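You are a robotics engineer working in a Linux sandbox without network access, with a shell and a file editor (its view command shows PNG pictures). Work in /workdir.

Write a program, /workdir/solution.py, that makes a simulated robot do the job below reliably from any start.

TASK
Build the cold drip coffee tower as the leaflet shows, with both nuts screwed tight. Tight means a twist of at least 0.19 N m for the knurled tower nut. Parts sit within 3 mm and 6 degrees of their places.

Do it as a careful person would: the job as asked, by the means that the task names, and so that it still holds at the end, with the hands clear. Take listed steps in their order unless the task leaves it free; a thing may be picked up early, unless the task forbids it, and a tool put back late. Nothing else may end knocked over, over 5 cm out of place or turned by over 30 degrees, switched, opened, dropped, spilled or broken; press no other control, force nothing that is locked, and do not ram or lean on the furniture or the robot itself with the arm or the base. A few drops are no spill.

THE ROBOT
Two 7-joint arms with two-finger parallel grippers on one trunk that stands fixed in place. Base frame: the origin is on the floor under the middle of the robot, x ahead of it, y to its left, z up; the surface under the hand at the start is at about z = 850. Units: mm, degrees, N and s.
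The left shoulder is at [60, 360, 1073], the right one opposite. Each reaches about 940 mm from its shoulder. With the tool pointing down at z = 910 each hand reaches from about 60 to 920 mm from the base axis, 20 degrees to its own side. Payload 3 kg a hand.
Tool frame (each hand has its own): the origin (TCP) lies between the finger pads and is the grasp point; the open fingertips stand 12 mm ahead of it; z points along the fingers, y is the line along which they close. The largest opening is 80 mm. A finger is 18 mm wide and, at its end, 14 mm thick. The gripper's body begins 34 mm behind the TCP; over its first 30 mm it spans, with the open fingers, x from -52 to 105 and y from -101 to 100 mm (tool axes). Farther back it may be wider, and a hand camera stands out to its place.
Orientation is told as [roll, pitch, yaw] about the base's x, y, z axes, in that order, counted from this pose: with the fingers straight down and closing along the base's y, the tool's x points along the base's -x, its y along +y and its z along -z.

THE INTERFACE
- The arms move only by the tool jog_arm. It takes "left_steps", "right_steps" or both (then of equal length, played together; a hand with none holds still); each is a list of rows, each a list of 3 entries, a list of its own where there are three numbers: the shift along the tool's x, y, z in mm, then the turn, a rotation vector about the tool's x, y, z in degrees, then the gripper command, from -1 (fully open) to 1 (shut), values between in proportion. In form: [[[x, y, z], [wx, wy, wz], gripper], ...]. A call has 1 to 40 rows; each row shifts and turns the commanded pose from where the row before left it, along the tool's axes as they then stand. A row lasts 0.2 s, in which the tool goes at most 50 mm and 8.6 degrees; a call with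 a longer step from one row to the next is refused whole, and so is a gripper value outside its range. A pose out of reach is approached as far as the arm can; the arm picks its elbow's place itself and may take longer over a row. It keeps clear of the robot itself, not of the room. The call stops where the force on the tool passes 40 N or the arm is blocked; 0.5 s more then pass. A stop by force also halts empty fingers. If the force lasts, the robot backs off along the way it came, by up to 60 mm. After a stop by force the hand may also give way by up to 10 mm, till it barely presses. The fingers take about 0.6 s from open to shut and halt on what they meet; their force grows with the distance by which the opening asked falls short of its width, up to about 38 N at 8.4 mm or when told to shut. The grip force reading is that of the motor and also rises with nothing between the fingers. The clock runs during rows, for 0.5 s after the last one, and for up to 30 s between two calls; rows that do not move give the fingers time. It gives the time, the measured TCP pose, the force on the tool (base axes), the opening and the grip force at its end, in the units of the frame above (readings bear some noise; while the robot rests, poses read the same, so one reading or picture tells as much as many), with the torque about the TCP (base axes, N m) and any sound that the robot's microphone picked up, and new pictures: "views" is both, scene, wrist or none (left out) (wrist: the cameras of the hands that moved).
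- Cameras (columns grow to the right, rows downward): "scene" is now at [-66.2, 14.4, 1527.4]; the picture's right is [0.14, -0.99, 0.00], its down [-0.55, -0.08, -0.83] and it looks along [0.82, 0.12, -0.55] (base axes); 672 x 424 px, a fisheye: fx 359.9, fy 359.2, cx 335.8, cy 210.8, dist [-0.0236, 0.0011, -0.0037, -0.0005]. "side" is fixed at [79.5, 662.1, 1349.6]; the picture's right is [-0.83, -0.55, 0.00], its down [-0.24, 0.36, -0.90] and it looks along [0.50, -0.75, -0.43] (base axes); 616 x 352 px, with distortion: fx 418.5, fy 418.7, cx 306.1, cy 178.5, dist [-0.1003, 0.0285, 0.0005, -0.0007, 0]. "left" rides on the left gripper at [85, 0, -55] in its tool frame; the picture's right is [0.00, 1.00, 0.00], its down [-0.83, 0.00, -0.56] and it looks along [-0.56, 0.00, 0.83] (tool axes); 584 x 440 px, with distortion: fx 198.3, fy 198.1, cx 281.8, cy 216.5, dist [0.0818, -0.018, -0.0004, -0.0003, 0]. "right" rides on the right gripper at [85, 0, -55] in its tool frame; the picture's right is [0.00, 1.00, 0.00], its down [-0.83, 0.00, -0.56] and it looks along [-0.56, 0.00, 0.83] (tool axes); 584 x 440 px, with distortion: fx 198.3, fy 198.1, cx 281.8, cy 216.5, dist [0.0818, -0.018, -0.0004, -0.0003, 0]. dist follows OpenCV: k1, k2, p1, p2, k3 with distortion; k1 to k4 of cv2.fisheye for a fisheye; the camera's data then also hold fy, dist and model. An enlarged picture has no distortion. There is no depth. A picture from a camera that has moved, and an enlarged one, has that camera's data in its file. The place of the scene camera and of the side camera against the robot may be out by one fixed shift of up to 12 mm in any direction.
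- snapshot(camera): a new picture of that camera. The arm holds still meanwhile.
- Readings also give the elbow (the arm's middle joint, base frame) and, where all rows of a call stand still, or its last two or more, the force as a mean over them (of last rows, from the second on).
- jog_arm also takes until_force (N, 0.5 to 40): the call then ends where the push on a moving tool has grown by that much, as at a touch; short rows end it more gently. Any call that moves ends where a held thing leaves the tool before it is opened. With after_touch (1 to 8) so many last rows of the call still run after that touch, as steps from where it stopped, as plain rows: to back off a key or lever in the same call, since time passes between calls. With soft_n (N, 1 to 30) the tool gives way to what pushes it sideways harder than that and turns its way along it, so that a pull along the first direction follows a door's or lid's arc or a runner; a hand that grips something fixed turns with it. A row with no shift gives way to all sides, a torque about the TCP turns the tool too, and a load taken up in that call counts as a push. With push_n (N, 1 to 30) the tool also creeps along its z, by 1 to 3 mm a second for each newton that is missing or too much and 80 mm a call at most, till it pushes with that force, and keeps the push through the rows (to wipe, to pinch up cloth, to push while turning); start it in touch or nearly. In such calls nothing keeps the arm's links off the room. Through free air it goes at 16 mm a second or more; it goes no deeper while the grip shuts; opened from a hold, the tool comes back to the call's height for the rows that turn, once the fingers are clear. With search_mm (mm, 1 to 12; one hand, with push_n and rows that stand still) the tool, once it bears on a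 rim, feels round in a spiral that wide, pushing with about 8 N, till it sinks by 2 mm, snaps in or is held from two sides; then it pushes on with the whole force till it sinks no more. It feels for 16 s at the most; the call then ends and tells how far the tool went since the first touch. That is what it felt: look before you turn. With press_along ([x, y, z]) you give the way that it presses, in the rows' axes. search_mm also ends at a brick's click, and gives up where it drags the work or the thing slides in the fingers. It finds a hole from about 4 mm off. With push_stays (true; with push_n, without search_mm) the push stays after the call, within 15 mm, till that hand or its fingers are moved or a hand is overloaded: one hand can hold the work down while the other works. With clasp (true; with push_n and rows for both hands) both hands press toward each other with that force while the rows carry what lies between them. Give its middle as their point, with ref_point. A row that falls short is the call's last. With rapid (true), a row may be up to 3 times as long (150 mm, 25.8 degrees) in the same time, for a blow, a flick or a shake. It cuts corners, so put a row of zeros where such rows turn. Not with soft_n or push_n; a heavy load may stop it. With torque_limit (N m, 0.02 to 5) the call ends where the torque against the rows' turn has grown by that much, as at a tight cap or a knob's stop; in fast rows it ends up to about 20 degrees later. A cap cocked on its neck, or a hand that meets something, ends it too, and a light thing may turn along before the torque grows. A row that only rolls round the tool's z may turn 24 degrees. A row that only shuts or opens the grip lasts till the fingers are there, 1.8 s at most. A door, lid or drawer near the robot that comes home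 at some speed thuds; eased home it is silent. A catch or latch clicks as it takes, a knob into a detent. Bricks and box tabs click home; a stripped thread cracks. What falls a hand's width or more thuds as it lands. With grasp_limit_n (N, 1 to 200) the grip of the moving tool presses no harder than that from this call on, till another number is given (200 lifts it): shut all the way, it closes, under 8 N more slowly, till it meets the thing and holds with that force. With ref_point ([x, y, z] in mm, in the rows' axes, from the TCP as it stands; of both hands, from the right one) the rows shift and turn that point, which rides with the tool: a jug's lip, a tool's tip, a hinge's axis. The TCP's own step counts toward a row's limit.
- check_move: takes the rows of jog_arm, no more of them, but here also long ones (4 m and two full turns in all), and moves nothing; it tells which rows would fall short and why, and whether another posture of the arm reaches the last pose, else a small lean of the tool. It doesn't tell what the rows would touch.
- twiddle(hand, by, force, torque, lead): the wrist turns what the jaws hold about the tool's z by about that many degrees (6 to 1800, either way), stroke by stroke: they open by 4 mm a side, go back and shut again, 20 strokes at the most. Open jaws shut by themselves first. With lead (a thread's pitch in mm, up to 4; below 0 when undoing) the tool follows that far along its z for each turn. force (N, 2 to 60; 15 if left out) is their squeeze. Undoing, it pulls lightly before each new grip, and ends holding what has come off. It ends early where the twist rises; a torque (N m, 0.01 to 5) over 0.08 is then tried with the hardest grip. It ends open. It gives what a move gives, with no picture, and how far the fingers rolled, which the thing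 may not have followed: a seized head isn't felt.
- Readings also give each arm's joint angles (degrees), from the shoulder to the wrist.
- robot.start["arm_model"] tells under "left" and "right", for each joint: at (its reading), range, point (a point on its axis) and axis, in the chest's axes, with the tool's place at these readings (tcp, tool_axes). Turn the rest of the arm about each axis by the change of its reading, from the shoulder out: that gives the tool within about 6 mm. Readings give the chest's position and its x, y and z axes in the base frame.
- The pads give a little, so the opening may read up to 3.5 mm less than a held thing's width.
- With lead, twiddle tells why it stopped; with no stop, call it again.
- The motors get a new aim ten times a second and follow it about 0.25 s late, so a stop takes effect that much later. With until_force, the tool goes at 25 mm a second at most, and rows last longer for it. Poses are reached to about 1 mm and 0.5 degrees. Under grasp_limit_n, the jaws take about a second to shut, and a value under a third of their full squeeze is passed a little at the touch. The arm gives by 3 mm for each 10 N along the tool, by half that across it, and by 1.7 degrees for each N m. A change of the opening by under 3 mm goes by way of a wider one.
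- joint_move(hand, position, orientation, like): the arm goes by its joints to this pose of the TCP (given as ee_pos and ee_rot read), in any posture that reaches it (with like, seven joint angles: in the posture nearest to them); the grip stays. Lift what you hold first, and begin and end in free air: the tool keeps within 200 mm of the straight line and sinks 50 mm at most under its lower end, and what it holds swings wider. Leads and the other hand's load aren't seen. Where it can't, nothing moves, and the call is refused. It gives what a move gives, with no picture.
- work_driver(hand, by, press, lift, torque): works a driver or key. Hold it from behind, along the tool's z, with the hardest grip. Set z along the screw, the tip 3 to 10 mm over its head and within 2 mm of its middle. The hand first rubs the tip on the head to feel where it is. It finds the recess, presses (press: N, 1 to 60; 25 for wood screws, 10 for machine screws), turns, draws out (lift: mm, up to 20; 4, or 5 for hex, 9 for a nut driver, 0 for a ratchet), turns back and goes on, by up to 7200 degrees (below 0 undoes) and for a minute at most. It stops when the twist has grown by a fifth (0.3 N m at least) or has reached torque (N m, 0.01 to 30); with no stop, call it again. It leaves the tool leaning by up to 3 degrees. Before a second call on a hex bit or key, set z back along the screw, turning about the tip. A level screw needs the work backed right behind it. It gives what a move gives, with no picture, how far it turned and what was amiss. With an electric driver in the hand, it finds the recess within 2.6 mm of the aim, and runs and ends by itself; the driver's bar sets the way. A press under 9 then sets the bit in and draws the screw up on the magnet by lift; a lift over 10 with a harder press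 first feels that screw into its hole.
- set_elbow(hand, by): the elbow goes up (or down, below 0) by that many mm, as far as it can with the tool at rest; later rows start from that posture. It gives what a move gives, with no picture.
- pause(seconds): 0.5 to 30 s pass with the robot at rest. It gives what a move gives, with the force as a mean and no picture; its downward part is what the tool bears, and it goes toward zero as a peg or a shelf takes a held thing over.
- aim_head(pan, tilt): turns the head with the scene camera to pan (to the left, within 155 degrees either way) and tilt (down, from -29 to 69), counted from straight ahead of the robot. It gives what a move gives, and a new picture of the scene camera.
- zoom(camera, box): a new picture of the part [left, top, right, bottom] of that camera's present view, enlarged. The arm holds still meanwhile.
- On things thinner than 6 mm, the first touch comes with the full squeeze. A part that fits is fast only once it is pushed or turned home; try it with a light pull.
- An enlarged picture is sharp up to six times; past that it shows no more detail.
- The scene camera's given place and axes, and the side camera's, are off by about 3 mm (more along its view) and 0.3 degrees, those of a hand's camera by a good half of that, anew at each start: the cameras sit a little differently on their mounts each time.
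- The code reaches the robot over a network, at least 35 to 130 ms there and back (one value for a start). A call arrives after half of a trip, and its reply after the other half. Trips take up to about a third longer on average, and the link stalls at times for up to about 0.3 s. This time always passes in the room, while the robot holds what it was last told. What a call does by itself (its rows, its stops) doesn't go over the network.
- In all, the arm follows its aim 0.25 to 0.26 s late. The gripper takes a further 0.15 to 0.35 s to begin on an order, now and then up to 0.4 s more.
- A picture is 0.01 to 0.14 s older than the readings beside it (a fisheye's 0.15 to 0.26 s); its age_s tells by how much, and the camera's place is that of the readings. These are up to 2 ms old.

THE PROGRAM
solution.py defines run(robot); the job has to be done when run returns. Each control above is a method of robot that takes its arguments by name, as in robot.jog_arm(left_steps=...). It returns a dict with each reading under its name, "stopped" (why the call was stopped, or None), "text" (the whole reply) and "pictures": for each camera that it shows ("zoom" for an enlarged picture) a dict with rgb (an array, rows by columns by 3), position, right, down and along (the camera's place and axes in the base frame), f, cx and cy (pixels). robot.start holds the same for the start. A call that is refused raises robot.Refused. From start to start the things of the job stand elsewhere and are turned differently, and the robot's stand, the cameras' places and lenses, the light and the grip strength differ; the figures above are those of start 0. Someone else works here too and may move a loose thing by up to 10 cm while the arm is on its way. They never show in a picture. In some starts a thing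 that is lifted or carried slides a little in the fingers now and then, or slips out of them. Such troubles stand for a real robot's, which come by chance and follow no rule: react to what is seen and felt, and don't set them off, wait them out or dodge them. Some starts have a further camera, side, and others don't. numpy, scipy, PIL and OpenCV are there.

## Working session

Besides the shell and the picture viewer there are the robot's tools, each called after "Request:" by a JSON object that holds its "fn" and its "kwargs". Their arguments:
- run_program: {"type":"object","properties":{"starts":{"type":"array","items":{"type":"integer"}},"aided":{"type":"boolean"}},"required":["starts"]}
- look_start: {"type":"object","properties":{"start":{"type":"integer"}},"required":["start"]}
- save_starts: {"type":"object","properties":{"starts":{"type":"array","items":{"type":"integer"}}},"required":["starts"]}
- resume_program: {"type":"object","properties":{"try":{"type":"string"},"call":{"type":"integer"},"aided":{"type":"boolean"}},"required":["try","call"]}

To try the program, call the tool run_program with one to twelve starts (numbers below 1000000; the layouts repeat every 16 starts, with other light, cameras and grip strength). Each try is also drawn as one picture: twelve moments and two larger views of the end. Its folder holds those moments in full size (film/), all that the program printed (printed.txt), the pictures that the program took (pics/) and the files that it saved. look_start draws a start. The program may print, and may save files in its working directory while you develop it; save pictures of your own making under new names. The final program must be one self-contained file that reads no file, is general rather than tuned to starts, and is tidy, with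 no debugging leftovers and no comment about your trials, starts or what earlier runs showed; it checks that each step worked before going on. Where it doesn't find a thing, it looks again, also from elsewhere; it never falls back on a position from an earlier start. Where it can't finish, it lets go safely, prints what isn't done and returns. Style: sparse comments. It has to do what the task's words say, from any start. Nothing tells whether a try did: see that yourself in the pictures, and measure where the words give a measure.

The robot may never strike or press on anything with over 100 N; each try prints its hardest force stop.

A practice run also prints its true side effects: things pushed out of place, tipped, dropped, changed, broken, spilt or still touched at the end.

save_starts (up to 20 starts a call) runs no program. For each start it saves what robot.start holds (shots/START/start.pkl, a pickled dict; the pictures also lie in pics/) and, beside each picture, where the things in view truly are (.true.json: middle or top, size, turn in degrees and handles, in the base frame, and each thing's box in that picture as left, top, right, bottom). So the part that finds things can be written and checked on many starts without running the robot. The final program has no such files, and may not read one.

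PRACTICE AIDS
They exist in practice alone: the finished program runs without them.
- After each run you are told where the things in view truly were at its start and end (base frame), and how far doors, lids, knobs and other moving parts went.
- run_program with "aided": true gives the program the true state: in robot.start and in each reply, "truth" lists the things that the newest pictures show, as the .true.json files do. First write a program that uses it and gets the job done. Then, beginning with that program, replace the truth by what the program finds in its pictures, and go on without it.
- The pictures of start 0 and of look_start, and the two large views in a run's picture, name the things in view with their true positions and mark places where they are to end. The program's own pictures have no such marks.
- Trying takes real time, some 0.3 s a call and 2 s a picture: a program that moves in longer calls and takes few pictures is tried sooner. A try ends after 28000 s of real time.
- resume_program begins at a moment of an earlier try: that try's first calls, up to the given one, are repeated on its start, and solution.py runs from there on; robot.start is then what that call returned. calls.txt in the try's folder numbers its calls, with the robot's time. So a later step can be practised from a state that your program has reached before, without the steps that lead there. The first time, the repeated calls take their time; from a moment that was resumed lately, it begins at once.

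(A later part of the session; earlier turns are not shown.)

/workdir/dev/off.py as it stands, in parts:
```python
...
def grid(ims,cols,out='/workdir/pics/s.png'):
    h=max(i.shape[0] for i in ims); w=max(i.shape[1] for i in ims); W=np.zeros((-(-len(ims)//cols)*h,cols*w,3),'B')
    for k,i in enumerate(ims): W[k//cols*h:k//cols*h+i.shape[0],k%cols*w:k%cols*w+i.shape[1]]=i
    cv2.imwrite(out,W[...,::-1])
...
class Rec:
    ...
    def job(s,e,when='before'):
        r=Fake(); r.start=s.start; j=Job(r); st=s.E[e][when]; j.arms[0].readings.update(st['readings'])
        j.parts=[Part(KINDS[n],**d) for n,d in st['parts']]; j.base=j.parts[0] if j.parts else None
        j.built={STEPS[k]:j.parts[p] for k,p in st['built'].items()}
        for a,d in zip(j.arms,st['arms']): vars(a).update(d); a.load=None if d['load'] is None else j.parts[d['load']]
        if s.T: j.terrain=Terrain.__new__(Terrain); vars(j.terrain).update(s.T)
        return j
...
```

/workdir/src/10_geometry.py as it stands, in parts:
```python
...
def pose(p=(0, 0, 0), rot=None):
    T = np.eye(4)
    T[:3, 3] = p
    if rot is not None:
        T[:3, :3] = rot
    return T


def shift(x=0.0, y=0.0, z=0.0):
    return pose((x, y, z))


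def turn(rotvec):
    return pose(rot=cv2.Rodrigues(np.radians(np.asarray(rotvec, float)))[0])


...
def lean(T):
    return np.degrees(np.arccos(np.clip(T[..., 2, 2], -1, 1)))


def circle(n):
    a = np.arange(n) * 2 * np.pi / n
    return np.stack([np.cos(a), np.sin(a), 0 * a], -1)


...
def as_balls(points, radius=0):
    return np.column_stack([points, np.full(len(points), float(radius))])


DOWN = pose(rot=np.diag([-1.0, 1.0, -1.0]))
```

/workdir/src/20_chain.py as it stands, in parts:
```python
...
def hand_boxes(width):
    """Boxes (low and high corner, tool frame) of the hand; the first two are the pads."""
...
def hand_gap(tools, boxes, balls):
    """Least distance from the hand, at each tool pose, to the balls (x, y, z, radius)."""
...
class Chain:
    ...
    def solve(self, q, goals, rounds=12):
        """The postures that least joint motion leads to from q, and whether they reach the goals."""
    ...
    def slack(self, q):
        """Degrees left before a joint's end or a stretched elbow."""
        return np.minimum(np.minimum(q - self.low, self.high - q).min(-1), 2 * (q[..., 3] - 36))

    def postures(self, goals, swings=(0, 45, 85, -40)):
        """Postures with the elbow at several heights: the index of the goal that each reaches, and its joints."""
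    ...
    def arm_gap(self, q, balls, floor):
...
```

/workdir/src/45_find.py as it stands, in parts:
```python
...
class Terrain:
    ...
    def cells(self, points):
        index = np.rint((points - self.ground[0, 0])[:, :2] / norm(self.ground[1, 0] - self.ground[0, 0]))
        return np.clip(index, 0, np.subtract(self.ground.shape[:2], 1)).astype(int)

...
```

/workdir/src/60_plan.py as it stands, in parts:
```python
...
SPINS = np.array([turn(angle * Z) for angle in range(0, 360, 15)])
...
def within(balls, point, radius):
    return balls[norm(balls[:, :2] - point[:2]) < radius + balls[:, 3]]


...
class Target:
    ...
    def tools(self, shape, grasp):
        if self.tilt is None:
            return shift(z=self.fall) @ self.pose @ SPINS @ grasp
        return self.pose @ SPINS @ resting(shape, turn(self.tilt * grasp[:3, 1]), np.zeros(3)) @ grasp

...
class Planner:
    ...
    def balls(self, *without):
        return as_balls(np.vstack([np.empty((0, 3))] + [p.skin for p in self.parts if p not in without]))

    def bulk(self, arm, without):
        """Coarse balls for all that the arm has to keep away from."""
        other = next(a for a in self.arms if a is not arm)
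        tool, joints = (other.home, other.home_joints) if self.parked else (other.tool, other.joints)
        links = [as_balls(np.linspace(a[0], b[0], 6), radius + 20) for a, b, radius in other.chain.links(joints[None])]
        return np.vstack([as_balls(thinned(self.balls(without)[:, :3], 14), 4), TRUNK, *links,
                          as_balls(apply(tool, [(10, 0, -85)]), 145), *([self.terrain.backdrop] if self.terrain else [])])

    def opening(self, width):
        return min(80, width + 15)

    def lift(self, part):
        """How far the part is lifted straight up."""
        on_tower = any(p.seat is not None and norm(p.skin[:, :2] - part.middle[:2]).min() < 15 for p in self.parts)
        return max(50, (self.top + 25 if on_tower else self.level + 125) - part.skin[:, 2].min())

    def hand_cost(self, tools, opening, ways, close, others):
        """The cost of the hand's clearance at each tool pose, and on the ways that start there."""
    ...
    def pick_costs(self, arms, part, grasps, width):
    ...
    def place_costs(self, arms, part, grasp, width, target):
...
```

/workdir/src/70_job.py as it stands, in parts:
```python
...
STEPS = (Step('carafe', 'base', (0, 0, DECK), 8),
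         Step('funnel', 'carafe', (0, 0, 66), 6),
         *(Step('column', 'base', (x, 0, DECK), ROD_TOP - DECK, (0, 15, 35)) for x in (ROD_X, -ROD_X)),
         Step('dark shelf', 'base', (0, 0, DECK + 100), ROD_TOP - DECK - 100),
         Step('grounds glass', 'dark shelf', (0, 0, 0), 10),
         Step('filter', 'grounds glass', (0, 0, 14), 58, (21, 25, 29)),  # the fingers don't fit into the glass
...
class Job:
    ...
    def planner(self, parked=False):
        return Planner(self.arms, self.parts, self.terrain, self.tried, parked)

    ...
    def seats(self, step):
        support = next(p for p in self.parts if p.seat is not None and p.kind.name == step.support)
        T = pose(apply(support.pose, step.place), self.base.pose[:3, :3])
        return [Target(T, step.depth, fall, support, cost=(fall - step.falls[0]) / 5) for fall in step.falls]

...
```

Request:
{"fn": "run_program", "kwargs": {"starts": [12,13,14,15,16,2], "aided": true}}

```text
start 12: the program ran to its end; ended at 1313 s after 706 calls; force stops 0; side effects: none; picture: runs/023_start12/film.png
truly, at the start (base frame, mm): tower base middle [478.0, -8.0, 979.0], turned -93.0 degrees; glass carafe middle [685.0, -69.0, 886.0], turned 161.0 degrees; carafe funnel middle [664.0, -172.0, 866.0], turned 122.0 degrees; brass column middle [695.0, 301.0, 908.0], turned -90.0 degrees; brass column middle [695.0, 251.0, 908.0], turned -90.0 degrees; brass column middle [695.0, 201.0, 908.0], turned -90.0 degrees; brass column middle [695.0, 151.0, 908.0], turned -90.0 degrees; dark shelf middle [615.0, 226.0, 873.0], turned -90.0 degrees; pale shelf middle [525.0, 227.0, 873.0], turned -90.0 degrees; grounds glass middle [839.0, -197.0, 886.0], turned 6.0 degrees; filter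 disc middle [679.0, -380.0, 874.0], turned 117.0 degrees; drip spreader middle [560.0, -201.0, 866.0], turned -155.0 degrees; drip valve middle [448.0, -300.0, 880.0], turned -178.0 degrees; tank bung middle [764.0, -37.0, 856.0], turned 43.0 degrees; water tank middle [653.0, -273.0, 904.0], turned -136.0 degrees; tank lid middle [541.0, -318.0, 871.0], turned -91.0 degrees
truly, at the end (base frame, mm): tower base middle [469.0, -13.0, 979.0], turned -105.0 degrees; glass carafe middle [469.0, -13.0, 910.0], turned 160.0 degrees; carafe funnel middle [468.0, -12.0, 947.0], turned 123.0 degrees; brass column middle [453.0, -73.0, 1034.0], turned -155.0 degrees; brass column middle [485.0, 47.0, 1034.0], turned -135.0 degrees; brass column middle [485.0, 47.0, 924.0], turned -31.0 degrees; brass column middle [452.0, -72.0, 924.0], turned -60.0 degrees; dark shelf middle [469.0, -13.0, 979.0], turned 75.0 degrees; pale shelf middle [469.0, -13.0, 1089.0], turned -105.0 degrees; grounds glass middle [469.0, -13.0, 1010.0], turned 52.0 degrees; filter disc middle [469.0, -13.0, 1012.0], turned 178.0 degrees; drip spreader middle [469.0, -14.0, 1047.0], turned -138.0 degrees; drip valve middle [463.0, -11.0, 1094.0], turned -104.0 degrees; tank bung middle [470.0, -13.0, 1110.0], turned 44.0 degrees; water tank middle [470.0, -13.0, 1150.0], turned -106.0 degrees; tank lid middle [469.0, -14.0, 1202.0], turned -65.0 degrees
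built 17 calls 706 t 1313 pics 201 cpu 82 real 2168 mem ['478', '217']

start 13: the program ran to its end; ended at 1111 s after 677 calls; force stops 0; side effects: none; picture: runs/023_start13/film.png
truly, at the start (base frame, mm): tower base middle [630.0, 38.0, 979.0], turned -151.0 degrees; glass carafe middle [369.0, -57.0, 886.0], turned -92.0 degrees; carafe funnel middle [543.0, -213.0, 866.0], turned -173.0 degrees; brass column middle [637.0, 335.0, 908.0], turned -91.0 degrees; brass column middle [636.0, 285.0, 908.0], turned -91.0 degrees; brass column middle [635.0, 235.0, 908.0], turned -91.0 degrees; brass column middle [633.0, 185.0, 908.0], turned -91.0 degrees; dark shelf middle [555.0, 262.0, 873.0], turned -91.0 degrees; pale shelf middle [465.0, 264.0, 873.0], turned -91.0 degrees; grounds glass middle [746.0, -280.0, 886.0], turned 156.0 degrees; filter disc middle [391.0, 68.0, 874.0], turned 127.0 degrees; drip spreader middle [632.0, -99.0, 866.0], turned -3.0 degrees; drip valve middle [462.0, -119.0, 882.0], turned -148.0 degrees; tank bung middle [476.0, -45.0, 856.0], turned 94.0 degrees; water tank middle [713.0, -186.0, 898.0], turned -27.0 degrees; tank lid middle [510.0, -311.0, 870.0], turned -23.0 degrees
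truly, at the end (base frame, mm): tower base middle [630.0, 38.0, 979.0], turned -152.0 degrees; glass carafe middle [630.0, 39.0, 910.0], turned -123.0 degrees; carafe funnel middle [630.0, 39.0, 947.0], turned -114.0 degrees; brass column middle [576.0, 9.0, 924.0], turned -152.0 degrees; brass column middle [685.0, 68.0, 924.0], turned -108.0 degrees; brass column middle [685.0, 68.0, 1034.0], turned -110.0 degrees; brass column middle [576.0, 9.0, 1034.0], turned -109.0 degrees; dark shelf middle [630.0, 39.0, 979.0], turned -152.0 degrees; pale shelf middle [631.0, 38.0, 1089.0], turned -151.0 degrees; grounds glass middle [630.0, 38.0, 1010.0], turned 170.0 degrees; filter disc middle [630.0, 38.0, 1012.0], turned 110.0 degrees; drip spreader middle [631.0, 38.0, 1047.0], turned 10.0 degrees; drip valve middle [627.0, 45.0, 1094.0], turned -150.0 degrees; tank bung middle [631.0, 38.0, 1110.0], turned 108.0 degrees; water tank middle [631.0, 39.0, 1150.0], turned -13.0 degrees; tank lid middle [631.0, 38.0, 1202.0], turned 79.0 degrees
built 17 calls 677 t 1111 pics 195 cpu 80 real 1858 mem ['510', '233']

start 14: the program ran to its end; ended at 105 s after 75 calls; force stops 0; side effects: none; picture: runs/023_start14/film.png
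truly, at the start (base frame, mm): tower base middle [669.0, -6.0, 979.0], turned -90.0 degrees; glass carafe middle [815.0, 1.0, 886.0], turned 89.0 degrees; carafe funnel middle [559.0, 23.0, 858.0], turned 100.0 degrees; brass column middle [728.0, 283.0, 908.0], turned -90.0 degrees; brass column middle [728.0, 233.0, 908.0], turned -90.0 degrees; brass column middle [729.0, 183.0, 908.0], turned -90.0 degrees; brass column middle [729.0, 133.0, 908.0], turned -90.0 degrees; dark shelf middle [649.0, 208.0, 873.0], turned -90.0 degrees; pale shelf middle [559.0, 207.0, 873.0], turned -90.0 degrees; grounds glass middle [847.0, -155.0, 886.0], turned -2.0 degrees; filter disc middle [501.0, -131.0, 882.0], turned -130.0 degrees; drip spreader middle [625.0, -174.0, 866.0], turned 36.0 degrees; drip valve middle [494.0, -340.0, 882.0], turned -131.0 degrees; tank bung middle [577.0, -59.0, 856.0], turned -152.0 degrees; water tank middle [513.0, -220.0, 904.0], turned -6.0 degrees; tank lid middle [723.0, -197.0, 871.0], turned 128.0 degrees
truly, at the end (base frame, mm): tower base middle [669.0, -6.0, 979.0], turned -90.0 degrees; glass carafe middle [815.0, 1.0, 886.0], turned 89.0 degrees; carafe funnel middle [559.0, 23.0, 858.0], turned 100.0 degrees; brass column middle [728.0, 283.0, 908.0], turned -90.0 degrees; brass column middle [728.0, 233.0, 908.0], turned -90.0 degrees; brass column middle [729.0, 183.0, 908.0], turned -90.0 degrees; brass column middle [729.0, 133.0, 908.0], turned -90.0 degrees; dark shelf middle [649.0, 208.0, 873.0], turned -90.0 degrees; pale shelf middle [559.0, 207.0, 873.0], turned -90.0 degrees; grounds glass middle [847.0, -155.0, 886.0], turned -2.0 degrees; filter disc middle [501.0, -131.0, 882.0], turned -130.0 degrees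; drip spreader middle [625.0, -174.0, 866.0], turned 36.0 degrees; drip valve middle [494.0, -340.0, 882.0], turned -131.0 degrees; tank bung middle [577.0, -59.0, 856.0], turned -152.0 degrees; water tank middle [513.0, -220.0, 904.0], turned -6.0 degrees; tank lid middle [723.0, -197.0, 871.0], turned 128.0 degrees
the carafe cannot be gripped where it lies; trying again
the carafe cannot be gripped where it lies; trying again
the carafe cannot be gripped where it lies; trying again
the carafe cannot be gripped where it lies; trying again
the carafe cannot be gripped where it lies; trying again
the carafe cannot be gripped where it lies; trying again
the carafe cannot be gripped where it lies; trying again
the carafe cannot be gripped where it lies; trying again
the carafe cannot be gripped where it lies; trying again
the carafe cannot be gripped where it lies; trying again
the carafe cannot be gripped where it lies; trying again
the carafe cannot be gripped where it lies; trying again
the carafe cannot be gripped where it lies; trying again
the carafe cannot be gripped where it lies; trying again
STOPPED the carafe could not be built in
built 0 calls 75 t 105 pics 48 cpu 44 real 219 mem ['500', '217']

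start 15: the program ran to its end; ended at 604 s after 440 calls; force stops 0; side effects: none; picture: runs/023_start15/film.png
truly, at the start (base frame, mm): tower base middle [610.0, 83.0, 979.0], turned 180.0 degrees; glass carafe middle [772.0, -188.0, 886.0], turned -116.0 degrees; carafe funnel middle [468.0, 28.0, 858.0], turned -174.0 degrees; brass column middle [695.0, 340.0, 908.0], turned -90.0 degrees; brass column middle [695.0, 290.0, 908.0], turned -90.0 degrees; brass column middle [695.0, 240.0, 908.0], turned -90.0 degrees; brass column middle [695.0, 190.0, 908.0], turned -90.0 degrees; dark shelf middle [615.0, 265.0, 873.0], turned -90.0 degrees; pale shelf middle [525.0, 265.0, 873.0], turned -90.0 degrees; grounds glass middle [776.0, -41.0, 886.0], turned 115.0 degrees; filter disc middle [505.0, -206.0, 882.0], turned -89.0 degrees; drip spreader middle [799.0, -294.0, 858.0], turned 10.0 degrees; drip valve middle [608.0, -318.0, 865.0], turned -111.0 degrees; tank bung middle [681.0, -14.0, 856.0], turned 23.0 degrees; water tank middle [622.0, -238.0, 904.0], turned 157.0 degrees; tank lid middle [616.0, -111.0, 871.0], turned -104.0 degrees
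truly, at the end (base frame, mm): tower base middle [610.0, 83.0, 979.0], turned 180.0 degrees; glass carafe middle [611.0, 83.0, 910.0], turned 63.0 degrees; carafe funnel middle [610.0, 82.0, 947.0], turned 50.0 degrees; brass column middle [549.0, 84.0, 924.0], turned -135.0 degrees; brass column middle [672.0, 83.0, 924.0], turned -90.0 degrees; brass column middle [695.0, 240.0, 908.0], turned -90.0 degrees; brass column middle [695.0, 190.0, 908.0], turned -90.0 degrees; dark shelf middle [611.0, 84.0, 979.0], turned 179.0 degrees; pale shelf middle [525.0, 265.0, 873.0], turned -90.0 degrees; grounds glass middle [610.0, 84.0, 1010.0], turned 55.0 degrees; filter disc middle [563.0, -217.0, 882.0], turned -91.0 degrees; drip spreader middle [799.0, -294.0, 858.0], turned 10.0 degrees; drip valve middle [608.0, -318.0, 865.0], turned -111.0 degrees; tank bung middle [681.0, -14.0, 856.0], turned 23.0 degrees; water tank middle [622.0, -238.0, 904.0], turned 157.0 degrees; tank lid middle [616.0, -111.0, 871.0], turned -104.0 degrees
something is in the way of the funnel; trying again
STOPPED the filter could not be built in
built 6 calls 440 t 604 pics 159 cpu 73 real 836 mem ['509', '235']

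start 16: the program ran to its end; ended at 157 s after 106 calls; force stops 0; side effects: none; picture: runs/023_start16/film.png
truly, at the start (base frame, mm): tower base middle [513.0, -92.0, 979.0], turned 20.0 degrees; glass carafe middle [765.0, -240.0, 886.0], turned 10.0 degrees; carafe funnel middle [687.0, -112.0, 858.0], turned -34.0 degrees; brass column middle [695.0, 240.0, 908.0], turned -90.0 degrees; brass column middle [695.0, 190.0, 908.0], turned -90.0 degrees; brass column middle [695.0, 140.0, 908.0], turned -90.0 degrees; brass column middle [695.0, 90.0, 908.0], turned -90.0 degrees; dark shelf middle [615.0, 165.0, 873.0], turned -90.0 degrees; pale shelf middle [525.0, 165.0, 873.0], turned -90.0 degrees; grounds glass middle [574.0, -308.0, 894.0], turned -14.0 degrees; filter disc middle [682.0, -437.0, 874.0], turned -88.0 degrees; drip spreader middle [820.0, -105.0, 858.0], turned -83.0 degrees; drip valve middle [485.0, -253.0, 882.0], turned -180.0 degrees; tank bung middle [465.0, 235.0, 864.0], turned 109.0 degrees; water tank middle [610.0, -224.0, 904.0], turned -45.0 degrees; tank lid middle [566.0, -413.0, 870.0], turned -123.0 degrees
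truly, at the end (base frame, mm): tower base middle [513.0, -92.0, 979.0], turned 20.0 degrees; glass carafe middle [513.0, -92.0, 910.0], turned 29.0 degrees; carafe funnel middle [687.0, -112.0, 858.0], turned -34.0 degrees; brass column middle [695.0, 240.0, 908.0], turned -90.0 degrees; brass column middle [695.0, 190.0, 908.0], turned -90.0 degrees; brass column middle [695.0, 140.0, 908.0], turned -90.0 degrees; brass column middle [695.0, 90.0, 908.0], turned -90.0 degrees; dark shelf middle [615.0, 165.0, 873.0], turned -90.0 degrees; pale shelf middle [525.0, 165.0, 873.0], turned -90.0 degrees; grounds glass middle [574.0, -308.0, 894.0], turned -14.0 degrees; filter disc middle [682.0, -437.0, 874.0], turned -88.0 degrees; drip spreader middle [820.0, -105.0, 858.0], turned -83.0 degrees; drip valve middle [485.0, -253.0, 882.0], turned -180.0 degrees; tank bung middle [465.0, 235.0, 864.0], turned 109.0 degrees; water tank middle [610.0, -224.0, 904.0], turned -45.0 degrees; tank lid middle [566.0, -413.0, 870.0], turned -123.0 degrees
the funnel cannot be gripped where it lies; trying again
the funnel cannot be gripped where it lies; trying again
the funnel cannot be gripped where it lies; trying again
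the funnel cannot be gripped where it lies; trying again
the funnel cannot be gripped where it lies; trying again
the funnel cannot be gripped where it lies; trying again
the funnel cannot be gripped where it lies; trying again
the funnel cannot be gripped where it lies; trying again
the funnel cannot be gripped where it lies; trying again
the funnel cannot be gripped where it lies; trying again
the funnel cannot be gripped where it lies; trying again
the funnel cannot be gripped where it lies; trying again
the funnel cannot be gripped where it lies; trying again
the funnel cannot be gripped where it lies; trying again
STOPPED the funnel could not be built in
built 1 calls 106 t 157 pics 57 cpu 41 real 235 mem ['487', '218']

start 2: the program ran to its end; ended at 1692 s after 1346 calls; force stops 0; side effects: none; picture: runs/023_start2/film.png
truly, at the start (base frame, mm): tower base middle [713.0, -45.0, 979.0], turned 169.0 degrees; glass carafe middle [593.0, -378.0, 890.0], turned -167.0 degrees; carafe funnel middle [613.0, -258.0, 866.0], turned 81.0 degrees; brass column middle [745.0, 290.0, 908.0], turned -90.0 degrees; brass column middle [745.0, 240.0, 908.0], turned -90.0 degrees; brass column middle [745.0, 190.0, 908.0], turned -90.0 degrees; brass column middle [745.0, 140.0, 908.0], turned -90.0 degrees; dark shelf middle [665.0, 215.0, 873.0], turned -90.0 degrees; pale shelf middle [575.0, 215.0, 873.0], turned -90.0 degrees; grounds glass middle [751.0, -197.0, 894.0], turned -110.0 degrees; filter disc middle [567.0, -51.0, 874.0], turned 136.0 degrees; drip spreader middle [545.0, -132.0, 865.0], turned 142.0 degrees; drip valve middle [477.0, -233.0, 869.0], turned 79.0 degrees; tank bung middle [585.0, 332.0, 861.0], turned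 -115.0 degrees; water tank middle [733.0, -637.0, 735.0], turned 170.0 degrees; tank lid middle [879.0, -155.0, 863.0], turned -166.0 degrees
truly, at the end (base frame, mm): tower base middle [714.0, -51.0, 979.0], turned 164.0 degrees; glass carafe middle [714.0, -51.0, 910.0], turned -17.0 degrees; carafe funnel middle [714.0, -51.0, 947.0], turned 126.0 degrees; brass column middle [655.0, -34.0, 924.0], turned -135.0 degrees; brass column middle [774.0, -67.0, 924.0], turned -105.0 degrees; brass column middle [654.0, -35.0, 1034.0], turned -111.0 degrees; brass column middle [774.0, -68.0, 1034.0], turned -16.0 degrees; dark shelf middle [714.0, -51.0, 979.0], turned 164.0 degrees; pale shelf middle [714.0, -51.0, 1089.0], turned 164.0 degrees; grounds glass middle [714.0, -51.0, 1010.0], turned -95.0 degrees; filter disc middle [714.0, -50.0, 1012.0], turned 150.0 degrees; drip spreader middle [714.0, -51.0, 1047.0], turned 64.0 degrees; drip valve middle [716.0, -44.0, 1094.0], turned 165.0 degrees; tank bung middle [715.0, -51.0, 1110.0], turned 170.0 degrees; water tank middle [733.0, -637.0, 735.0], turned 170.0 degrees; tank lid middle [879.0, -155.0, 863.0], turned -166.0 degrees
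STOPPED the tank could not be built in
built 15 calls 1346 t 1692 pics 640 cpu 192 real 2742 mem ['500', '156']
```

```bash
cd /workdir; cat > dev/terr.py <<'EOF'
exec(open('/workdir/dev/off.py').read())
ims=[]
for run in sys.argv[1:]:
    R=Rec(run); e=next(i for i,e in enumerate(R.E) if e['name']=='fit_in'); j=R.job(e); G=j.terrain
    im=np.dstack([np.where(G.other>0,80+G.other,0),G.heights*12,G.bare*70]).astype('B')
    for p in j.parts: im[tuple(G.cells(p.skin).T)]=255
    b=G.backdrop; b=b[(b[:,2]<G.level+20)&(b[:,0]<1020)&(abs(b[:,1])<620)]
    for c in G.cells(b[:,:3]): cv2.circle(im,(int(c[1]),int(c[0])),2,(255,255,0),-1)
    ims.append(cv2.resize(im[::-1,::-1],None,fx=1.3,fy=1.3)); print(run,len(j.parts))
grid(ims,2)
EOF
python3 dev/terr.py 023_start14 023_start16 023_start15 023_start2
```

```text
023_start14 19
023_start16 19
023_start15 19
023_start2 18
```

View /workdir/pics/s.png

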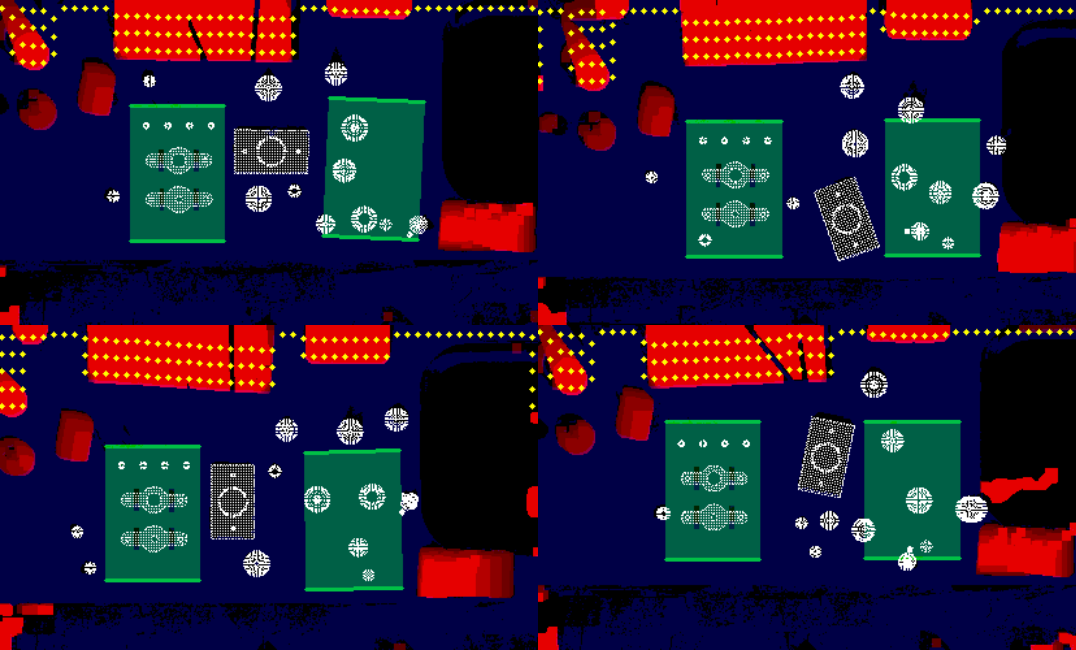

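```bash
cd /workdir; cat src/20_chain.py; cat > dev/why.py <<'EOF'
exec(open('/workdir/dev/off.py').read())
R=Rec(sys.argv[1]); e=[i for i,e in enumerate(R.E) if e['name']=='choose_grip'][-1] if len(sys.argv)<3 else int(sys.argv[2]); j=R.job(e); st=STEPS[R.E[e]['args'][0][1]]
part=next(p for p in j.loose if p.kind.name==st.name); pl=j.planner(True); print(part.pose[:3,3],lean(part.pose),'level',pl.level, j.base.pose[:3,3])
for (width,height),pitch in itertools.product(part.kind.grips,range(-75,76,15)):
    grasp=shift(z=height)@turn(pitch*Y)@DOWN@shift(z=-3); tools=part.pose@SPINS@grasp
    ways=[tools@shift(z=-b) for b in (15,40,80)]+[shift(z=50)@tools]; boxes=hand_boxes(pl.opening(width)); spot=tools[0,:3,3]
    g=[np.min([hand_gap(T,boxes,b) for T in (tools,*ways)],0) for b in (as_balls(part.skin),within(pl.terrain.relief,spot,170),pl.balls(part),pl.terrain.backdrop)]
    hc=pl.hand_cost(tools,pl.opening(width),ways,as_balls(part.skin),pl.balls(part))
    pc=pl.pick_costs(j.arms,part,SPINS@grasp,width); plc=pl.place_costs(j.arms,part,grasp,width,j.seats(st)[0])
    print(height,pitch,'self/relief/others/back ok',[(x>l).sum() for x,l in zip(g,(.7,1,2.5,6))],'hand',np.isfinite(hc).sum(),'pick',[np.isfinite(c[0]).sum() for c in pc],'place',[np.isfinite(c[0]).sum() for c in plc], 'back best', np.where(g[2]>2.5,g[3],-99).max().round())
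EOF
python3 dev/why.py 023_start14 | sed 's/np.int64//g' | head -24; python3 dev/why.py 023_start16 | sed 's/np.int64//g' | head -24
```

```text
# ---------------------------------------------------------------- the arm's shape and kinematics

HAND_BODY = np.array([
    [[-21, -102, -118], [21, 102, -34]], [[-29, -45, -115], [29, 45, -75]], [[-53, -17, -85], [-20, 17, -45]],
    [[74, -14, -89], [112, 14, -51]], [[20, -7, -102], [85, 7, -68]], [[-26, -92, -157], [26, 92, -113]]], float)
CAMERA_MOUNT = shift(85, 0, -55) @ turn(-34.216 * Y) @ turn(90 * Z)


def hand_boxes(width):
    """Boxes (low and high corner, tool frame) of the hand; the first two are the pads."""
    boxes = []
    for half, y0, y1, z0, z1 in ((9, 0, 14.5, -6, 12), (10, 9, 21, -16, -6), (10.5, 11, 26.5, -34, -16)):
        y0, y1 = y0 + width / 2, y1 + width / 2
        boxes += [[[-half, y0, z0], [half, y1, z1]], [[-half, -y1, z0], [half, -y0, z1]]]
    return np.concatenate([boxes, HAND_BODY])


def hand_gap(tools, boxes, balls):
    """Least distance from the hand, at each tool pose, to the balls (x, y, z, radius)."""
    gaps = np.full(len(tools), 99.0)
    mid, half = (a.T[..., None].astype('f') for a in (boxes.mean(1), np.ptp(boxes, axis=1) / 2))
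    centres, radii = np.ascontiguousarray(balls.T[:3], 'f'), balls[:, 3].astype('f')
    for i, T in enumerate(np.float32(tools)):
        p = T[:3, :3].T @ (centres - T[:3, 3:])
        near = (np.abs(p - np.float32([[30], [0], [-140]])) - radii < [[120], [135], [190]]).all(0)
        if near.any():
            p = np.ascontiguousarray(p[:, near])
            squares = (np.maximum(np.abs(p[:, None] - mid) - half, 0) ** 2).sum(0).min(0)
            wrist = np.maximum(np.hypot(*p[:2]) - 45, 0) ** 2 + np.maximum(np.abs(p[2] + 201) - 89, 0) ** 2
            gaps[i] = min(99, (np.sqrt(np.minimum(squares, wrist)) - radii[near]).min())
    return gaps


def segment_gap(a, b, points):
    """Distances (segments by points) from the segments a-b to the points."""
    ab = b - a
    rel = points[None] - a[:, None]
    s = np.clip(np.einsum('nmk,nk->nm', rel, ab) / (ab * ab).sum(1)[:, None], 0, 1)
    return norm(rel - s[..., None] * ab[:, None])


class Chain:
    """Kinematics of one arm, for many postures at once."""

    def __init__(self, start, side):
        model, chest = start['arm_model'][side], pose(start['chest position'], np.transpose(start['chest axes']))
        self.at = np.array(model['at'])
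        self.low, self.high = np.transpose(model['range'])
        self.points = apply(chest, model['point'])
        self.axes = unit(model['axis']) @ chest[:3, :3].T
        self.tool = chest @ pose(model['tcp'], Rotation.from_matrix(np.transpose(model['tool_axes'])).as_matrix())
        self.inward = 1 if side == 'right' else -1

    def forward(self, q):
        rot, origin = np.tile(np.eye(3), (len(q), 1, 1)), np.zeros((len(q), 3))
        points, axes = [], []
        for point, axis, angle in zip(self.points, self.axes, np.radians(q - self.at).T[..., None, None]):
            points.append(rot @ point + origin)
            axes.append(rot @ axis)
            K = np.cross(np.eye(3), axis)
            rot = rot @ (np.eye(3) + np.sin(angle) * K + (1 - np.cos(angle)) * (K @ K))
            origin = points[-1] - rot @ point
        T = np.tile(np.eye(4), (len(q), 1, 1))
        T[:, :3, :3], T[:, :3, 3] = rot, origin
        return T @ self.tool, np.stack(points, 1), np.stack(axes, 1)

    def solve(self, q, goals, rounds=12):
        """The postures that least joint motion leads to from q, and whether they reach the goals."""
        q, miss = np.array(q, float), np.zeros(len(q))
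        todo = np.arange(len(q))
        for _ in range(rounds):
            T, points, axes = self.forward(q[todo])
            spin = np.radians(rotvec(goals[todo, :3, :3] @ T[:, :3, :3].transpose(0, 2, 1)))
            error = np.hstack([(goals[todo, :3, 3] - T[:, :3, 3]) / 400, spin])
            J = np.concatenate([np.cross(axes, T[:, None, :3, 3] - points) / 400, axes], 2)
            step = (J @ np.linalg.solve(J.transpose(0, 2, 1) @ J + 1e-3 * np.eye(6), error[..., None]))[..., 0]
            q[todo] += np.degrees(step / np.maximum(1, np.abs(step).max(1, keepdims=True) / 0.5))
            miss[todo] = norm(error)
            todo = todo[miss[todo] > 1e-3]
            if not len(todo):
                break
        return q, miss < 3e-3

    def slack(self, q):
        """Degrees left before a joint's end or a stretched elbow."""
        return np.minimum(np.minimum(q - self.low, self.high - q).min(-1), 2 * (q[..., 3] - 36))

    def postures(self, goals, swings=(0, 45, 85, -40)):
        """Postures with the elbow at several heights: the index of the goal that each reaches, and its joints."""
        index = np.repeat(np.arange(len(goals)), len(swings))
        swing = np.tile(swings, len(goals))
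        wrists = goals[index, :3, 3] - 207 * goals[index, :3, 2] - self.points[0]
        q = np.tile([0.0, 15, 0, 95, 0, 75, 0], (len(index), 1))
        q[:, 0] = self.inward * heading(wrists)
        q += swing[:, None] * np.array([-0.7, 0, 1, 0, -0.4, 0, 0]) + np.abs(swing)[:, None] * np.eye(7)[1] * 0.3
        T, _, axes = self.forward(q)
        roll = heading(np.einsum('nki,nk->ni', T[:, :3, :3], goals[index, :3, 0]))
        q[:, 6] += roll * np.sign((axes[:, 6] * T[:, :3, 2]).sum(1))
        q, reached = self.solve(q, goals[index], 25)
        middle = (self.low + self.high) / 2
        q = middle + wrap(q - middle)
        good = reached & (self.slack(q) > 8)
        return index[good], q[good]

    def links(self, q):
        """The arm above the hand as capsules (ends and radius)."""
        _, points, axes = self.forward(q)
        shoulder, elbow, wrist = points[:, 1], points[:, 3], points[:, 5]
        fore = axes[:, 4] * np.sign((axes[:, 4] * (wrist - elbow)).sum(1, keepdims=True))
        side = axes[:, 5] * self.inward
        return [(shoulder, elbow, 72), (elbow - 55 * axes[:, 3], elbow + 55 * axes[:, 3], 62),
                (wrist - 384 * fore, wrist - 225 * fore, 58), (wrist - 220 * fore + 45 * side, wrist + 80 * side, 50),
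                (wrist - 12 * side, wrist + 85 * side, 57)]

    def arm_gap(self, q, balls, floor):
        gap = np.full(len(q), 99.0)
        for a, b, radius in self.links(q)[1:]:
            gap = np.minimum(gap, np.minimum(a[:, 2], b[:, 2]) - radius - floor)
            ends = np.vstack([a, b])
            reach = radius + 40 + balls[:, 3:]
            near = balls[((balls[:, :3] > ends.min(0) - reach) & (balls[:, :3] < ends.max(0) + reach)).all(1)]
            for i in range(0, len(q) if len(near) else 0, 200):
                d = segment_gap(a[i:i + 200], b[i:i + 200], near[:, :3]) - near[:, 3] - radius
                gap[i:i + 200] = np.minimum(gap[i:i + 200], d.min(1))
        return gap


[815.31   1.   850.34] 0.051992828246023755 level 849.5399142544909 [668.31  -5.72 849.54]
61 -75 self/relief/others/back ok [(24), (19), (7), (9)] hand 0 pick [(0), (0)] place [(0), (0)] back best -17.0
61 -60 self/relief/others/back ok [(24), (20), (11), (9)] hand 0 pick [(0), (0)] place [(0), (0)] back best 3.0
61 -45 self/relief/others/back ok [(24), (24), (13), (11)] hand 2 pick [(0), (0)] place [(1), (1)] back best 8.0
61 -30 self/relief/others/back ok [(24), (24), (15), (11)] hand 3 pick [(0), (0)] place [(0), (0)] back best 35.0
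61 -15 self/relief/others/back ok [(24), (24), (23), (13)] hand 12 pick [(0), (0)] place [(0), (0)] back best 67.0
61 0 self/relief/others/back ok [(24), (24), (24), (15)] hand 15 pick [(0), (0)] place [(10), (10)] back best 56.0
61 15 self/relief/others/back ok [(24), (24), (24), (18)] hand 18 pick [(0), (0)] place [(0), (0)] back best 37.0
61 30 self/relief/others/back ok [(24), (24), (16), (11)] hand 3 pick [(0), (0)] place [(0), (0)] back best 35.0
61 45 self/relief/others/back ok [(24), (24), (15), (11)] hand 2 pick [(0), (0)] place [(1), (1)] back best 8.0
61 60 self/relief/others/back ok [(24), (24), (13), (9)] hand 0 pick [(0), (0)] place [(1), (1)] back best 3.0
61 75 self/relief/others/back ok [(24), (24), (7), (9)] hand 0 pick [(0), (0)] place [(1), (1)] back best -17.0
66 -75 self/relief/others/back ok [(24), (19), (7), (9)] hand 0 pick [(0), (0)] place [(0), (0)] back best -17.0
66 -60 self/relief/others/back ok [(24), (22), (12), (9)] hand 0 pick [(0), (0)] place [(0), (0)] back best 6.0
66 -45 self/relief/others/back ok [(24), (24), (13), (11)] hand 2 pick [(0), (0)] place [(1), (1)] back best 11.0
66 -30 self/relief/others/back ok [(24), (24), (15), (11)] hand 3 pick [(0), (0)] place [(0), (0)] back best 38.0
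66 -15 self/relief/others/back ok [(24), (24), (23), (14)] hand 13 pick [(0), (0)] place [(0), (0)] back best 69.0
66 0 self/relief/others/back ok [(24), (24), (24), (22)] hand 22 pick [(0), (0)] place [(10), (10)] back best 60.0
66 15 self/relief/others/back ok [(24), (24), (24), (19)] hand 19 pick [(0), (0)] place [(0), (0)] back best 38.0
66 30 self/relief/others/back ok [(24), (24), (16), (11)] hand 3 pick [(0), (0)] place [(0), (0)] back best 38.0
66 45 self/relief/others/back ok [(24), (24), (15), (11)] hand 2 pick [(0), (0)] place [(1), (1)] back best 11.0
66 60 self/relief/others/back ok [(24), (24), (14), (9)] hand 0 pick [(0), (0)] place [(1), (1)] back best 6.0
66 75 self/relief/others/back ok [(24), (24), (7), (9)] hand 0 pick [(0), (0)] place [(1), (1)] back best -17.0
38 -75 self/relief/others/back ok [(24), (19), (7), (9)] hand 0 pick [(0), (0)] place [(0), (0)] back best -17.0
[ 684.67 -110.99  869.76] 170.07680084632463 level 850.6235795071339 [512.79 -91.89 849.68]
16.2 -75 self/relief/others/back ok [(18), (4), (0), (16)] hand 0 pick [(0), (0)] place [(1), (1)] back best -99.0
16.2 -60 self/relief/others/back ok [(7), (8), (0), (18)] hand 0 pick [(0), (0)] place [(1), (1)] back best -99.0
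16.2 -45 self/relief/others/back ok [(0), (8), (1), (22)] hand 0 pick [(0), (0)] place [(1), (0)] back best 99.0
16.2 -30 self/relief/others/back ok [(0), (7), (6), (24)] hand 0 pick [(0), (0)] place [(0), (0)] back best 99.0
16.2 -15 self/relief/others/back ok [(0), (7), (9), (24)] hand 0 pick [(0), (0)] place [(0), (0)] back best 99.0
16.2 0 self/relief/others/back ok [(0), (8), (15), (24)] hand 0 pick [(0), (0)] place [(12), (12)] back best 99.0
16.2 15 self/relief/others/back ok [(0), (7), (16), (24)] hand 0 pick [(0), (0)] place [(0), (0)] back best 99.0
16.2 30 self/relief/others/back ok [(0), (7), (11), (24)] hand 0 pick [(0), (0)] place [(0), (0)] back best 99.0
16.2 45 self/relief/others/back ok [(0), (8), (2), (24)] hand 0 pick [(0), (0)] place [(1), (1)] back best 99.0
16.2 60 self/relief/others/back ok [(7), (9), (0), (18)] hand 0 pick [(0), (0)] place [(1), (2)] back best -99.0
16.2 75 self/relief/others/back ok [(24), (4), (0), (16)] hand 0 pick [(0), (0)] place [(1), (2)] back best -99.0
19 -75 self/relief/others/back ok [(16), (4), (0), (16)] hand 0 pick [(0), (0)] place [(1), (1)] back best -99.0
19 -60 self/relief/others/back ok [(2), (8), (0), (19)] hand 0 pick [(0), (0)] place [(1), (1)] back best -99.0
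19 -45 self/relief/others/back ok [(0), (8), (1), (22)] hand 0 pick [(0), (0)] place [(1), (1)] back best 99.0
19 -30 self/relief/others/back ok [(0), (7), (6), (24)] hand 0 pick [(0), (0)] place [(0), (0)] back best 99.0
19 -15 self/relief/others/back ok [(0), (7), (9), (24)] hand 0 pick [(0), (0)] place [(0), (0)] back best 99.0
19 0 self/relief/others/back ok [(0), (10), (15), (24)] hand 0 pick [(0), (0)] place [(12), (12)] back best 99.0
19 15 self/relief/others/back ok [(0), (8), (16), (24)] hand 0 pick [(0), (0)] place [(0), (0)] back best 99.0
19 30 self/relief/others/back ok [(0), (7), (11), (24)] hand 0 pick [(0), (0)] place [(0), (0)] back best 99.0
19 45 self/relief/others/back ok [(0), (8), (2), (24)] hand 0 pick [(0), (0)] place [(1), (2)] back best 99.0
19 60 self/relief/others/back ok [(2), (9), (0), (19)] hand 0 pick [(0), (0)] place [(1), (2)] back best -99.0
19 75 self/relief/others/back ok [(16), (4), (0), (16)] hand 0 pick [(0), (0)] place [(1), (2)] back best -99.0
11 -75 self/relief/others/back ok [(17), (4), (0), (16)] hand 0 pick [(0), (0)] place [(1), (0)] back best -99.0
```

```bash
cd /workdir; cat > /tmp/y.py <<'EOF'
exec(open('/workdir/dev/off.py').read())
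R=Rec('023_start14'); e=[i for i,e in enumerate(R.E) if e['name']=='choose_grip'][-1]; j=R.job(e); st=STEPS[0]
part=next(p for p in j.loose if p.kind.name==st.name); pl=j.planner(True); print(pl.lift(part))
width,height=part.kind.grips[0]
for pitch in (0,15,-15,30,-30,45):
    grasp=shift(z=height)@turn(pitch*Y)@DOWN@shift(z=-3); tools=part.pose@SPINS@grasp
    ways=[tools@shift(z=-b) for b in (15,40,80)]+[shift(z=50)@tools]
    hc=pl.hand_cost(tools,pl.opening(width),ways,as_balls(part.skin),pl.balls(part))
    for arm in j.arms:
        idx,q=arm.chain.postures(tools)
        seen=set()
        for i,qq in zip(idx,q):
            if i in seen and not np.isfinite(hc[i]): continue
            seen.add(i)
            o=[]
            for G in (tools[i],tools[i]@shift(z=-80),shift(z=40)@tools[i],shift(z=80)@tools[i],shift(z=pl.lift(part))@tools[i]):
                p,r=arm.chain.solve(qq[None],G[None]); o.append(f"{int(r[0])} s{arm.chain.slack(p)[0]:.0f} g{arm.chain.arm_gap(p,pl.bulk(arm,part),pl.level+20)[0]:.0f}")
            if np.isfinite(hc[i]): print(pitch,arm.side,i,f'{hc[i]:.1f}',qq.round(),o)
EOF
python3 /tmp/y.py | head -50; dev/lg 023_start16 | sed -n 14,30p
```

```text
124.22283756711488
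15 left 9 9.6 [   6.   65.   37.   52.  -32.   57. -190.] ['1 s19 g-47', '1 s20 g3', '1 s18 g-33', '1 s18 g6', '1 s7 g99']
15 left 9 9.6 [   0.   71.   53.   51.  -49.   62. -186.] ['1 s23 g-50', '1 s25 g3', '1 s23 g-35', '1 s20 g5', '1 s4 g99']
15 left 10 9.5 [  25.   58.    0.   56.    1.   51. -185.] ['1 s24 g-45', '1 s24 g1', '1 s24 g-33', '1 s24 g5', '1 s16 g99']
15 left 10 9.5 [   7.   64.   35.   54.  -35.   56. -172.] ['1 s35 g-51', '1 s37 g-0', '1 s33 g-37', '1 s27 g3', '1 s13 g99']
15 left 10 9.5 [   1.   69.   51.   53.  -52.   61. -168.] ['1 s30 g-53', '1 s39 g-0', '1 s31 g-38', '1 s24 g1', '1 s11 g99']
15 left 10 9.5 [  41.   62.  -31.   54.   34.   55. -197.] ['1 s12 g-45', '1 s11 g1', '1 s13 g-33', '1 s14 g5', '1 s14 g99']
15 left 11 9.5 [  26.   58.   -1.   55.   -3.   52. -168.] ['1 s38 g-45', '1 s41 g0', '1 s35 g-33', '1 s28 g4', '1 s15 g99']
15 left 11 9.5 [   9.   63.   34.   53.  -38.   57. -155.] ['1 s35 g-49', '1 s46 g-0', '1 s32 g-36', '1 s25 g3', '1 s11 g99']
15 left 11 9.5 [   3.   69.   50.   52.  -55.   62. -151.] ['1 s30 g-51', '1 s39 g-1', '1 s29 g-37', '1 s23 g2', '1 s9 g99']
15 left 11 9.5 [  43.   63.  -33.   54.   31.   55. -180.] ['1 s29 g-46', '1 s29 g0', '1 s30 g-34', '1 s26 g4', '1 s12 g99']
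15 left 12 9.5 [  28.   60.   -2.   52.   -6.   55. -150.] ['1 s32 g-40', '1 s47 g4', '1 s29 g-28', '1 s21 g8', '1 s2 g48']
15 left 12 9.5 [  11.   64.   33.   50.  -41.   60. -139.] ['1 s28 g-41', '1 s44 g3', '1 s25 g-30', '1 s17 g7', '1 s-2 g50']
15 left 12 9.5 [   5.   69.   48.   49.  -56.   65. -136.] ['1 s26 g-43', '1 s39 g3', '1 s23 g-31', '1 s15 g6', '1 s-5 g49']
15 left 12 9.5 [  43.   65.  -34.   51.   27.   57. -162.] ['1 s30 g-39', '1 s44 g4', '1 s27 g-32', '1 s19 g2', '1 s0 g99']
15 left 13 9.5 [  29.   63.   -3.   46.   -8.   60. -134.] ['1 s20 g-35', '1 s33 g11', '1 s15 g-22', '1 s2 g3', '0 s-10 g43']
15 left 13 9.5 [  14.   67.   31.   44.  -42.   66. -125.] ['1 s16 g-34', '1 s29 g11', '1 s10 g-20', '1 s-3 g12', '0 s-10 g47']
15 left 13 9.5 [   9.   71.   46.   43.  -57.   70. -122.] ['1 s13 g-35', '1 s27 g11', '1 s8 g-20', '1 s-6 g14', '0 s-10 g49']
15 left 13 9.5 [  42.   67.  -35.   45.   24.   62. -144.] ['1 s18 g-43', '1 s32 g2', '1 s13 g-37', '1 s0 g-3', '0 s-10 g40']
15 right 11 9.5 [  29.   64.   -3.   45.   -8.   61. -134.] ['1 s17 g-37', '1 s31 g6', '1 s12 g-33', '1 s-3 g-2', '0 s-7 g40']
15 right 11 9.5 [  15.   67.   31.   43.  -42.   66. -125.] ['1 s13 g-25', '1 s28 g14', '1 s8 g-21', '1 s-9 g3', '0 s-32 g41']
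15 right 11 9.5 [  10.   71.   46.   41.  -57.   70. -122.] ['1 s11 g-25', '1 s25 g16', '1 s5 g-17', '1 s-12 g4', '0 s-34 g42']
15 right 11 9.5 [  42.   68.  -35.   44.   24.   63. -144.] ['1 s16 g-50', '1 s30 g1', '1 s10 g-40', '1 s-5 g-3', '0 s-7 g39']
15 right 12 9.5 [  28.   60.   -2.   51.   -6.   55. -150.] ['1 s31 g-34', '1 s46 g6', '1 s27 g-26', '1 s19 g2', '1 s-2 g43']
15 right 12 9.5 [  11.   65.   32.   49.  -41.   61. -139.] ['1 s27 g-33', '1 s42 g6', '1 s23 g-22', '1 s15 g11', '1 s-7 g47']
15 right 12 9.5 [   6.   70.   48.   48.  -56.   65. -136.] ['1 s24 g-34', '1 s39 g6', '1 s21 g-23', '1 s13 g11', '1 s-10 g48']
15 right 12 9.5 [  43.   65.  -34.   50.   27.   58. -162.] ['1 s29 g-47', '1 s44 g4', '1 s25 g-38', '1 s17 g-1', '1 s-4 g99']
15 right 13 9.5 [  27.   59.   -1.   54.   -3.   52. -168.] ['1 s37 g-39', '1 s42 g1', '1 s34 g-28', '1 s27 g7', '1 s12 g99']
15 right 13 9.5 [   9.   64.   34.   53.  -38.   57. -155.] ['1 s33 g-40', '1 s45 g1', '1 s30 g-30', '1 s23 g6', '1 s9 g99']
15 right 13 9.5 [   3.   69.   50.   51.  -55.   62. -151.] ['1 s30 g-41', '1 s39 g0', '1 s28 g-31', '1 s21 g5', '1 s6 g99']
15 right 13 9.5 [  43.   63.  -33.   53.   31.   56. -179.] ['1 s30 g-46', '1 s29 g2', '1 s30 g-34', '1 s25 g4', '1 s10 g99']
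15 right 14 9.5 [  25.   59.    0.   55.    1.   52. -185.] ['1 s24 g-40', '1 s24 g0', '1 s24 g-29', '1 s24 g6', '1 s14 g99']
15 right 14 9.5 [   7.   64.   35.   53.  -35.   56. -172.] ['1 s34 g-43', '1 s38 g-1', '1 s32 g-32', '1 s25 g5', '1 s11 g99']
15 right 14 9.5 [   1.   70.   51.   52.  -52.   61. -168.] ['1 s29 g-45', '1 s39 g-1', '1 s29 g-34', '1 s23 g4', '1 s8 g99']
15 right 14 9.5 [  41.   63.  -31.   53.   34.   56. -197.] ['1 s12 g-44', '1 s11 g0', '1 s13 g-30', '1 s14 g6', '1 s11 g99']
15 right 15 9.7 [   7.   65.   37.   52.  -32.   57. -190.] ['1 s19 g-40', '1 s20 g2', '1 s18 g-29', '1 s18 g8', '1 s3 g99']
15 right 15 9.7 [   1.   71.   53.   50.  -49.   62. -186.] ['1 s23 g-43', '1 s25 g1', '1 s23 g-31', '1 s18 g6', '1 s0 g99']
-15 left 0 0.3 [28. 60. -2. 52. -6. 55. 30.] ['1 s32 g-40', '1 s47 g4', '1 s29 g-28', '1 s21 g8', '1 s2 g48']
-15 left 0 0.3 [ 11.  64.  33.  50. -41.  60.  41.] ['1 s28 g-41', '1 s44 g3', '1 s25 g-30', '1 s17 g7', '1 s-2 g50']
-15 left 0 0.3 [  5.  69.  48.  49. -56.  65.  44.] ['1 s26 g-43', '1 s39 g3', '1 s23 g-31', '1 s15 g6', '1 s-5 g49']
-15 left 0 0.3 [ 43.  65. -34.  51.  27.  57.  18.] ['1 s30 g-39', '1 s44 g4', '1 s27 g-32', '1 s19 g2', '1 s0 g99']
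-15 left 1 0.7 [29. 63. -3. 46. -8. 60. 46.] ['1 s20 g-35', '1 s33 g11', '1 s15 g-22', '1 s2 g3', '0 s-10 g43']
-15 left 1 0.7 [ 14.  67.  31.  44. -42.  66.  55.] ['1 s16 g-34', '1 s29 g11', '1 s10 g-20', '1 s-3 g12', '0 s-10 g47']
-15 left 1 0.7 [  9.  71.  46.  43. -57.  70.  58.] ['1 s13 g-35', '1 s27 g11', '1 s8 g-20', '1 s-6 g14', '0 s-10 g49']
-15 left 1 0.7 [ 42.  67. -35.  45.  24.  62.  36.] ['1 s18 g-43', '1 s32 g2', '1 s13 g-37', '1 s0 g-3', '0 s-10 g40']
-15 left 20 10.9 [ 22.  61.   3.  49.   8.  58. -40.] ['1 s26 g-37', '1 s40 g12', '1 s21 g-19', '1 s12 g16', '0 s-19 g99']
-15 left 20 10.9 [  7.  67.  38.  48. -29.  60. -28.] ['1 s24 g-45', '1 s38 g10', '1 s19 g-24', '1 s10 g14', '0 s-19 g99']
-15 left 20 10.9 [  1.  73.  54.  46. -46.  65. -24.] ['1 s21 g-48', '1 s35 g9', '1 s17 g-27', '1 s7 g12', '0 s-20 g99']
-15 left 20 10.9 [ 37.  65. -29.  47.  39.  63. -49.] ['1 s22 g-33', '1 s36 g14', '1 s18 g-17', '1 s8 g17', '0 s-20 g99']
-15 left 21 9.7 [ 24.  59.   2.  54.   5.  53. -23.] ['1 s35 g-42', '1 s51 g5', '1 s32 g-28', '1 s25 g9', '1 s9 g99']
 105 152.4 > fit_in E23 ('step' 1 'funnel')
 105 152.4 ! choose_grip Trouble('the funnel cannot be gripped where it lies')
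 105 152.4 ! fit_in Trouble('the funnel cannot be gripped where it lies')
 105 152.4 > fit_in E26 ('step' 1 'funnel')
 105 152.4 ! choose_grip Trouble('the funnel cannot be gripped where it lies')
 105 152.4 ! fit_in Trouble('the funnel cannot be gripped where it lies')
 105 152.4 > fit_in E29 ('step' 1 'funnel')
 105 152.4 ! choose_grip Trouble('the funnel cannot be gripped where it lies')
 105 152.4 ! fit_in Trouble('the funnel cannot be gripped where it lies')
 105 152.4 > fit_in E32 ('step' 1 'funnel')
 105 152.4 ! choose_grip Trouble('the funnel cannot be gripped where it lies')
 105 152.4 ! fit_in Trouble('the funnel cannot be gripped where it lies')
 105 152.4 > fit_in E35 ('step' 1 'funnel')
 105 152.4 ! choose_grip Trouble('the funnel cannot be gripped where it lies')
 105 152.4 ! fit_in Trouble('the funnel cannot be gripped where it lies')
 105 152.4 > fit_in E38 ('step' 1 'funnel')
 105 152.4 ! choose_grip Trouble('the funnel cannot be gripped where it lies')Exception ignored on flushing sys.stdout:
BrokenPipeError: [Errno 32] Broken pipe
```

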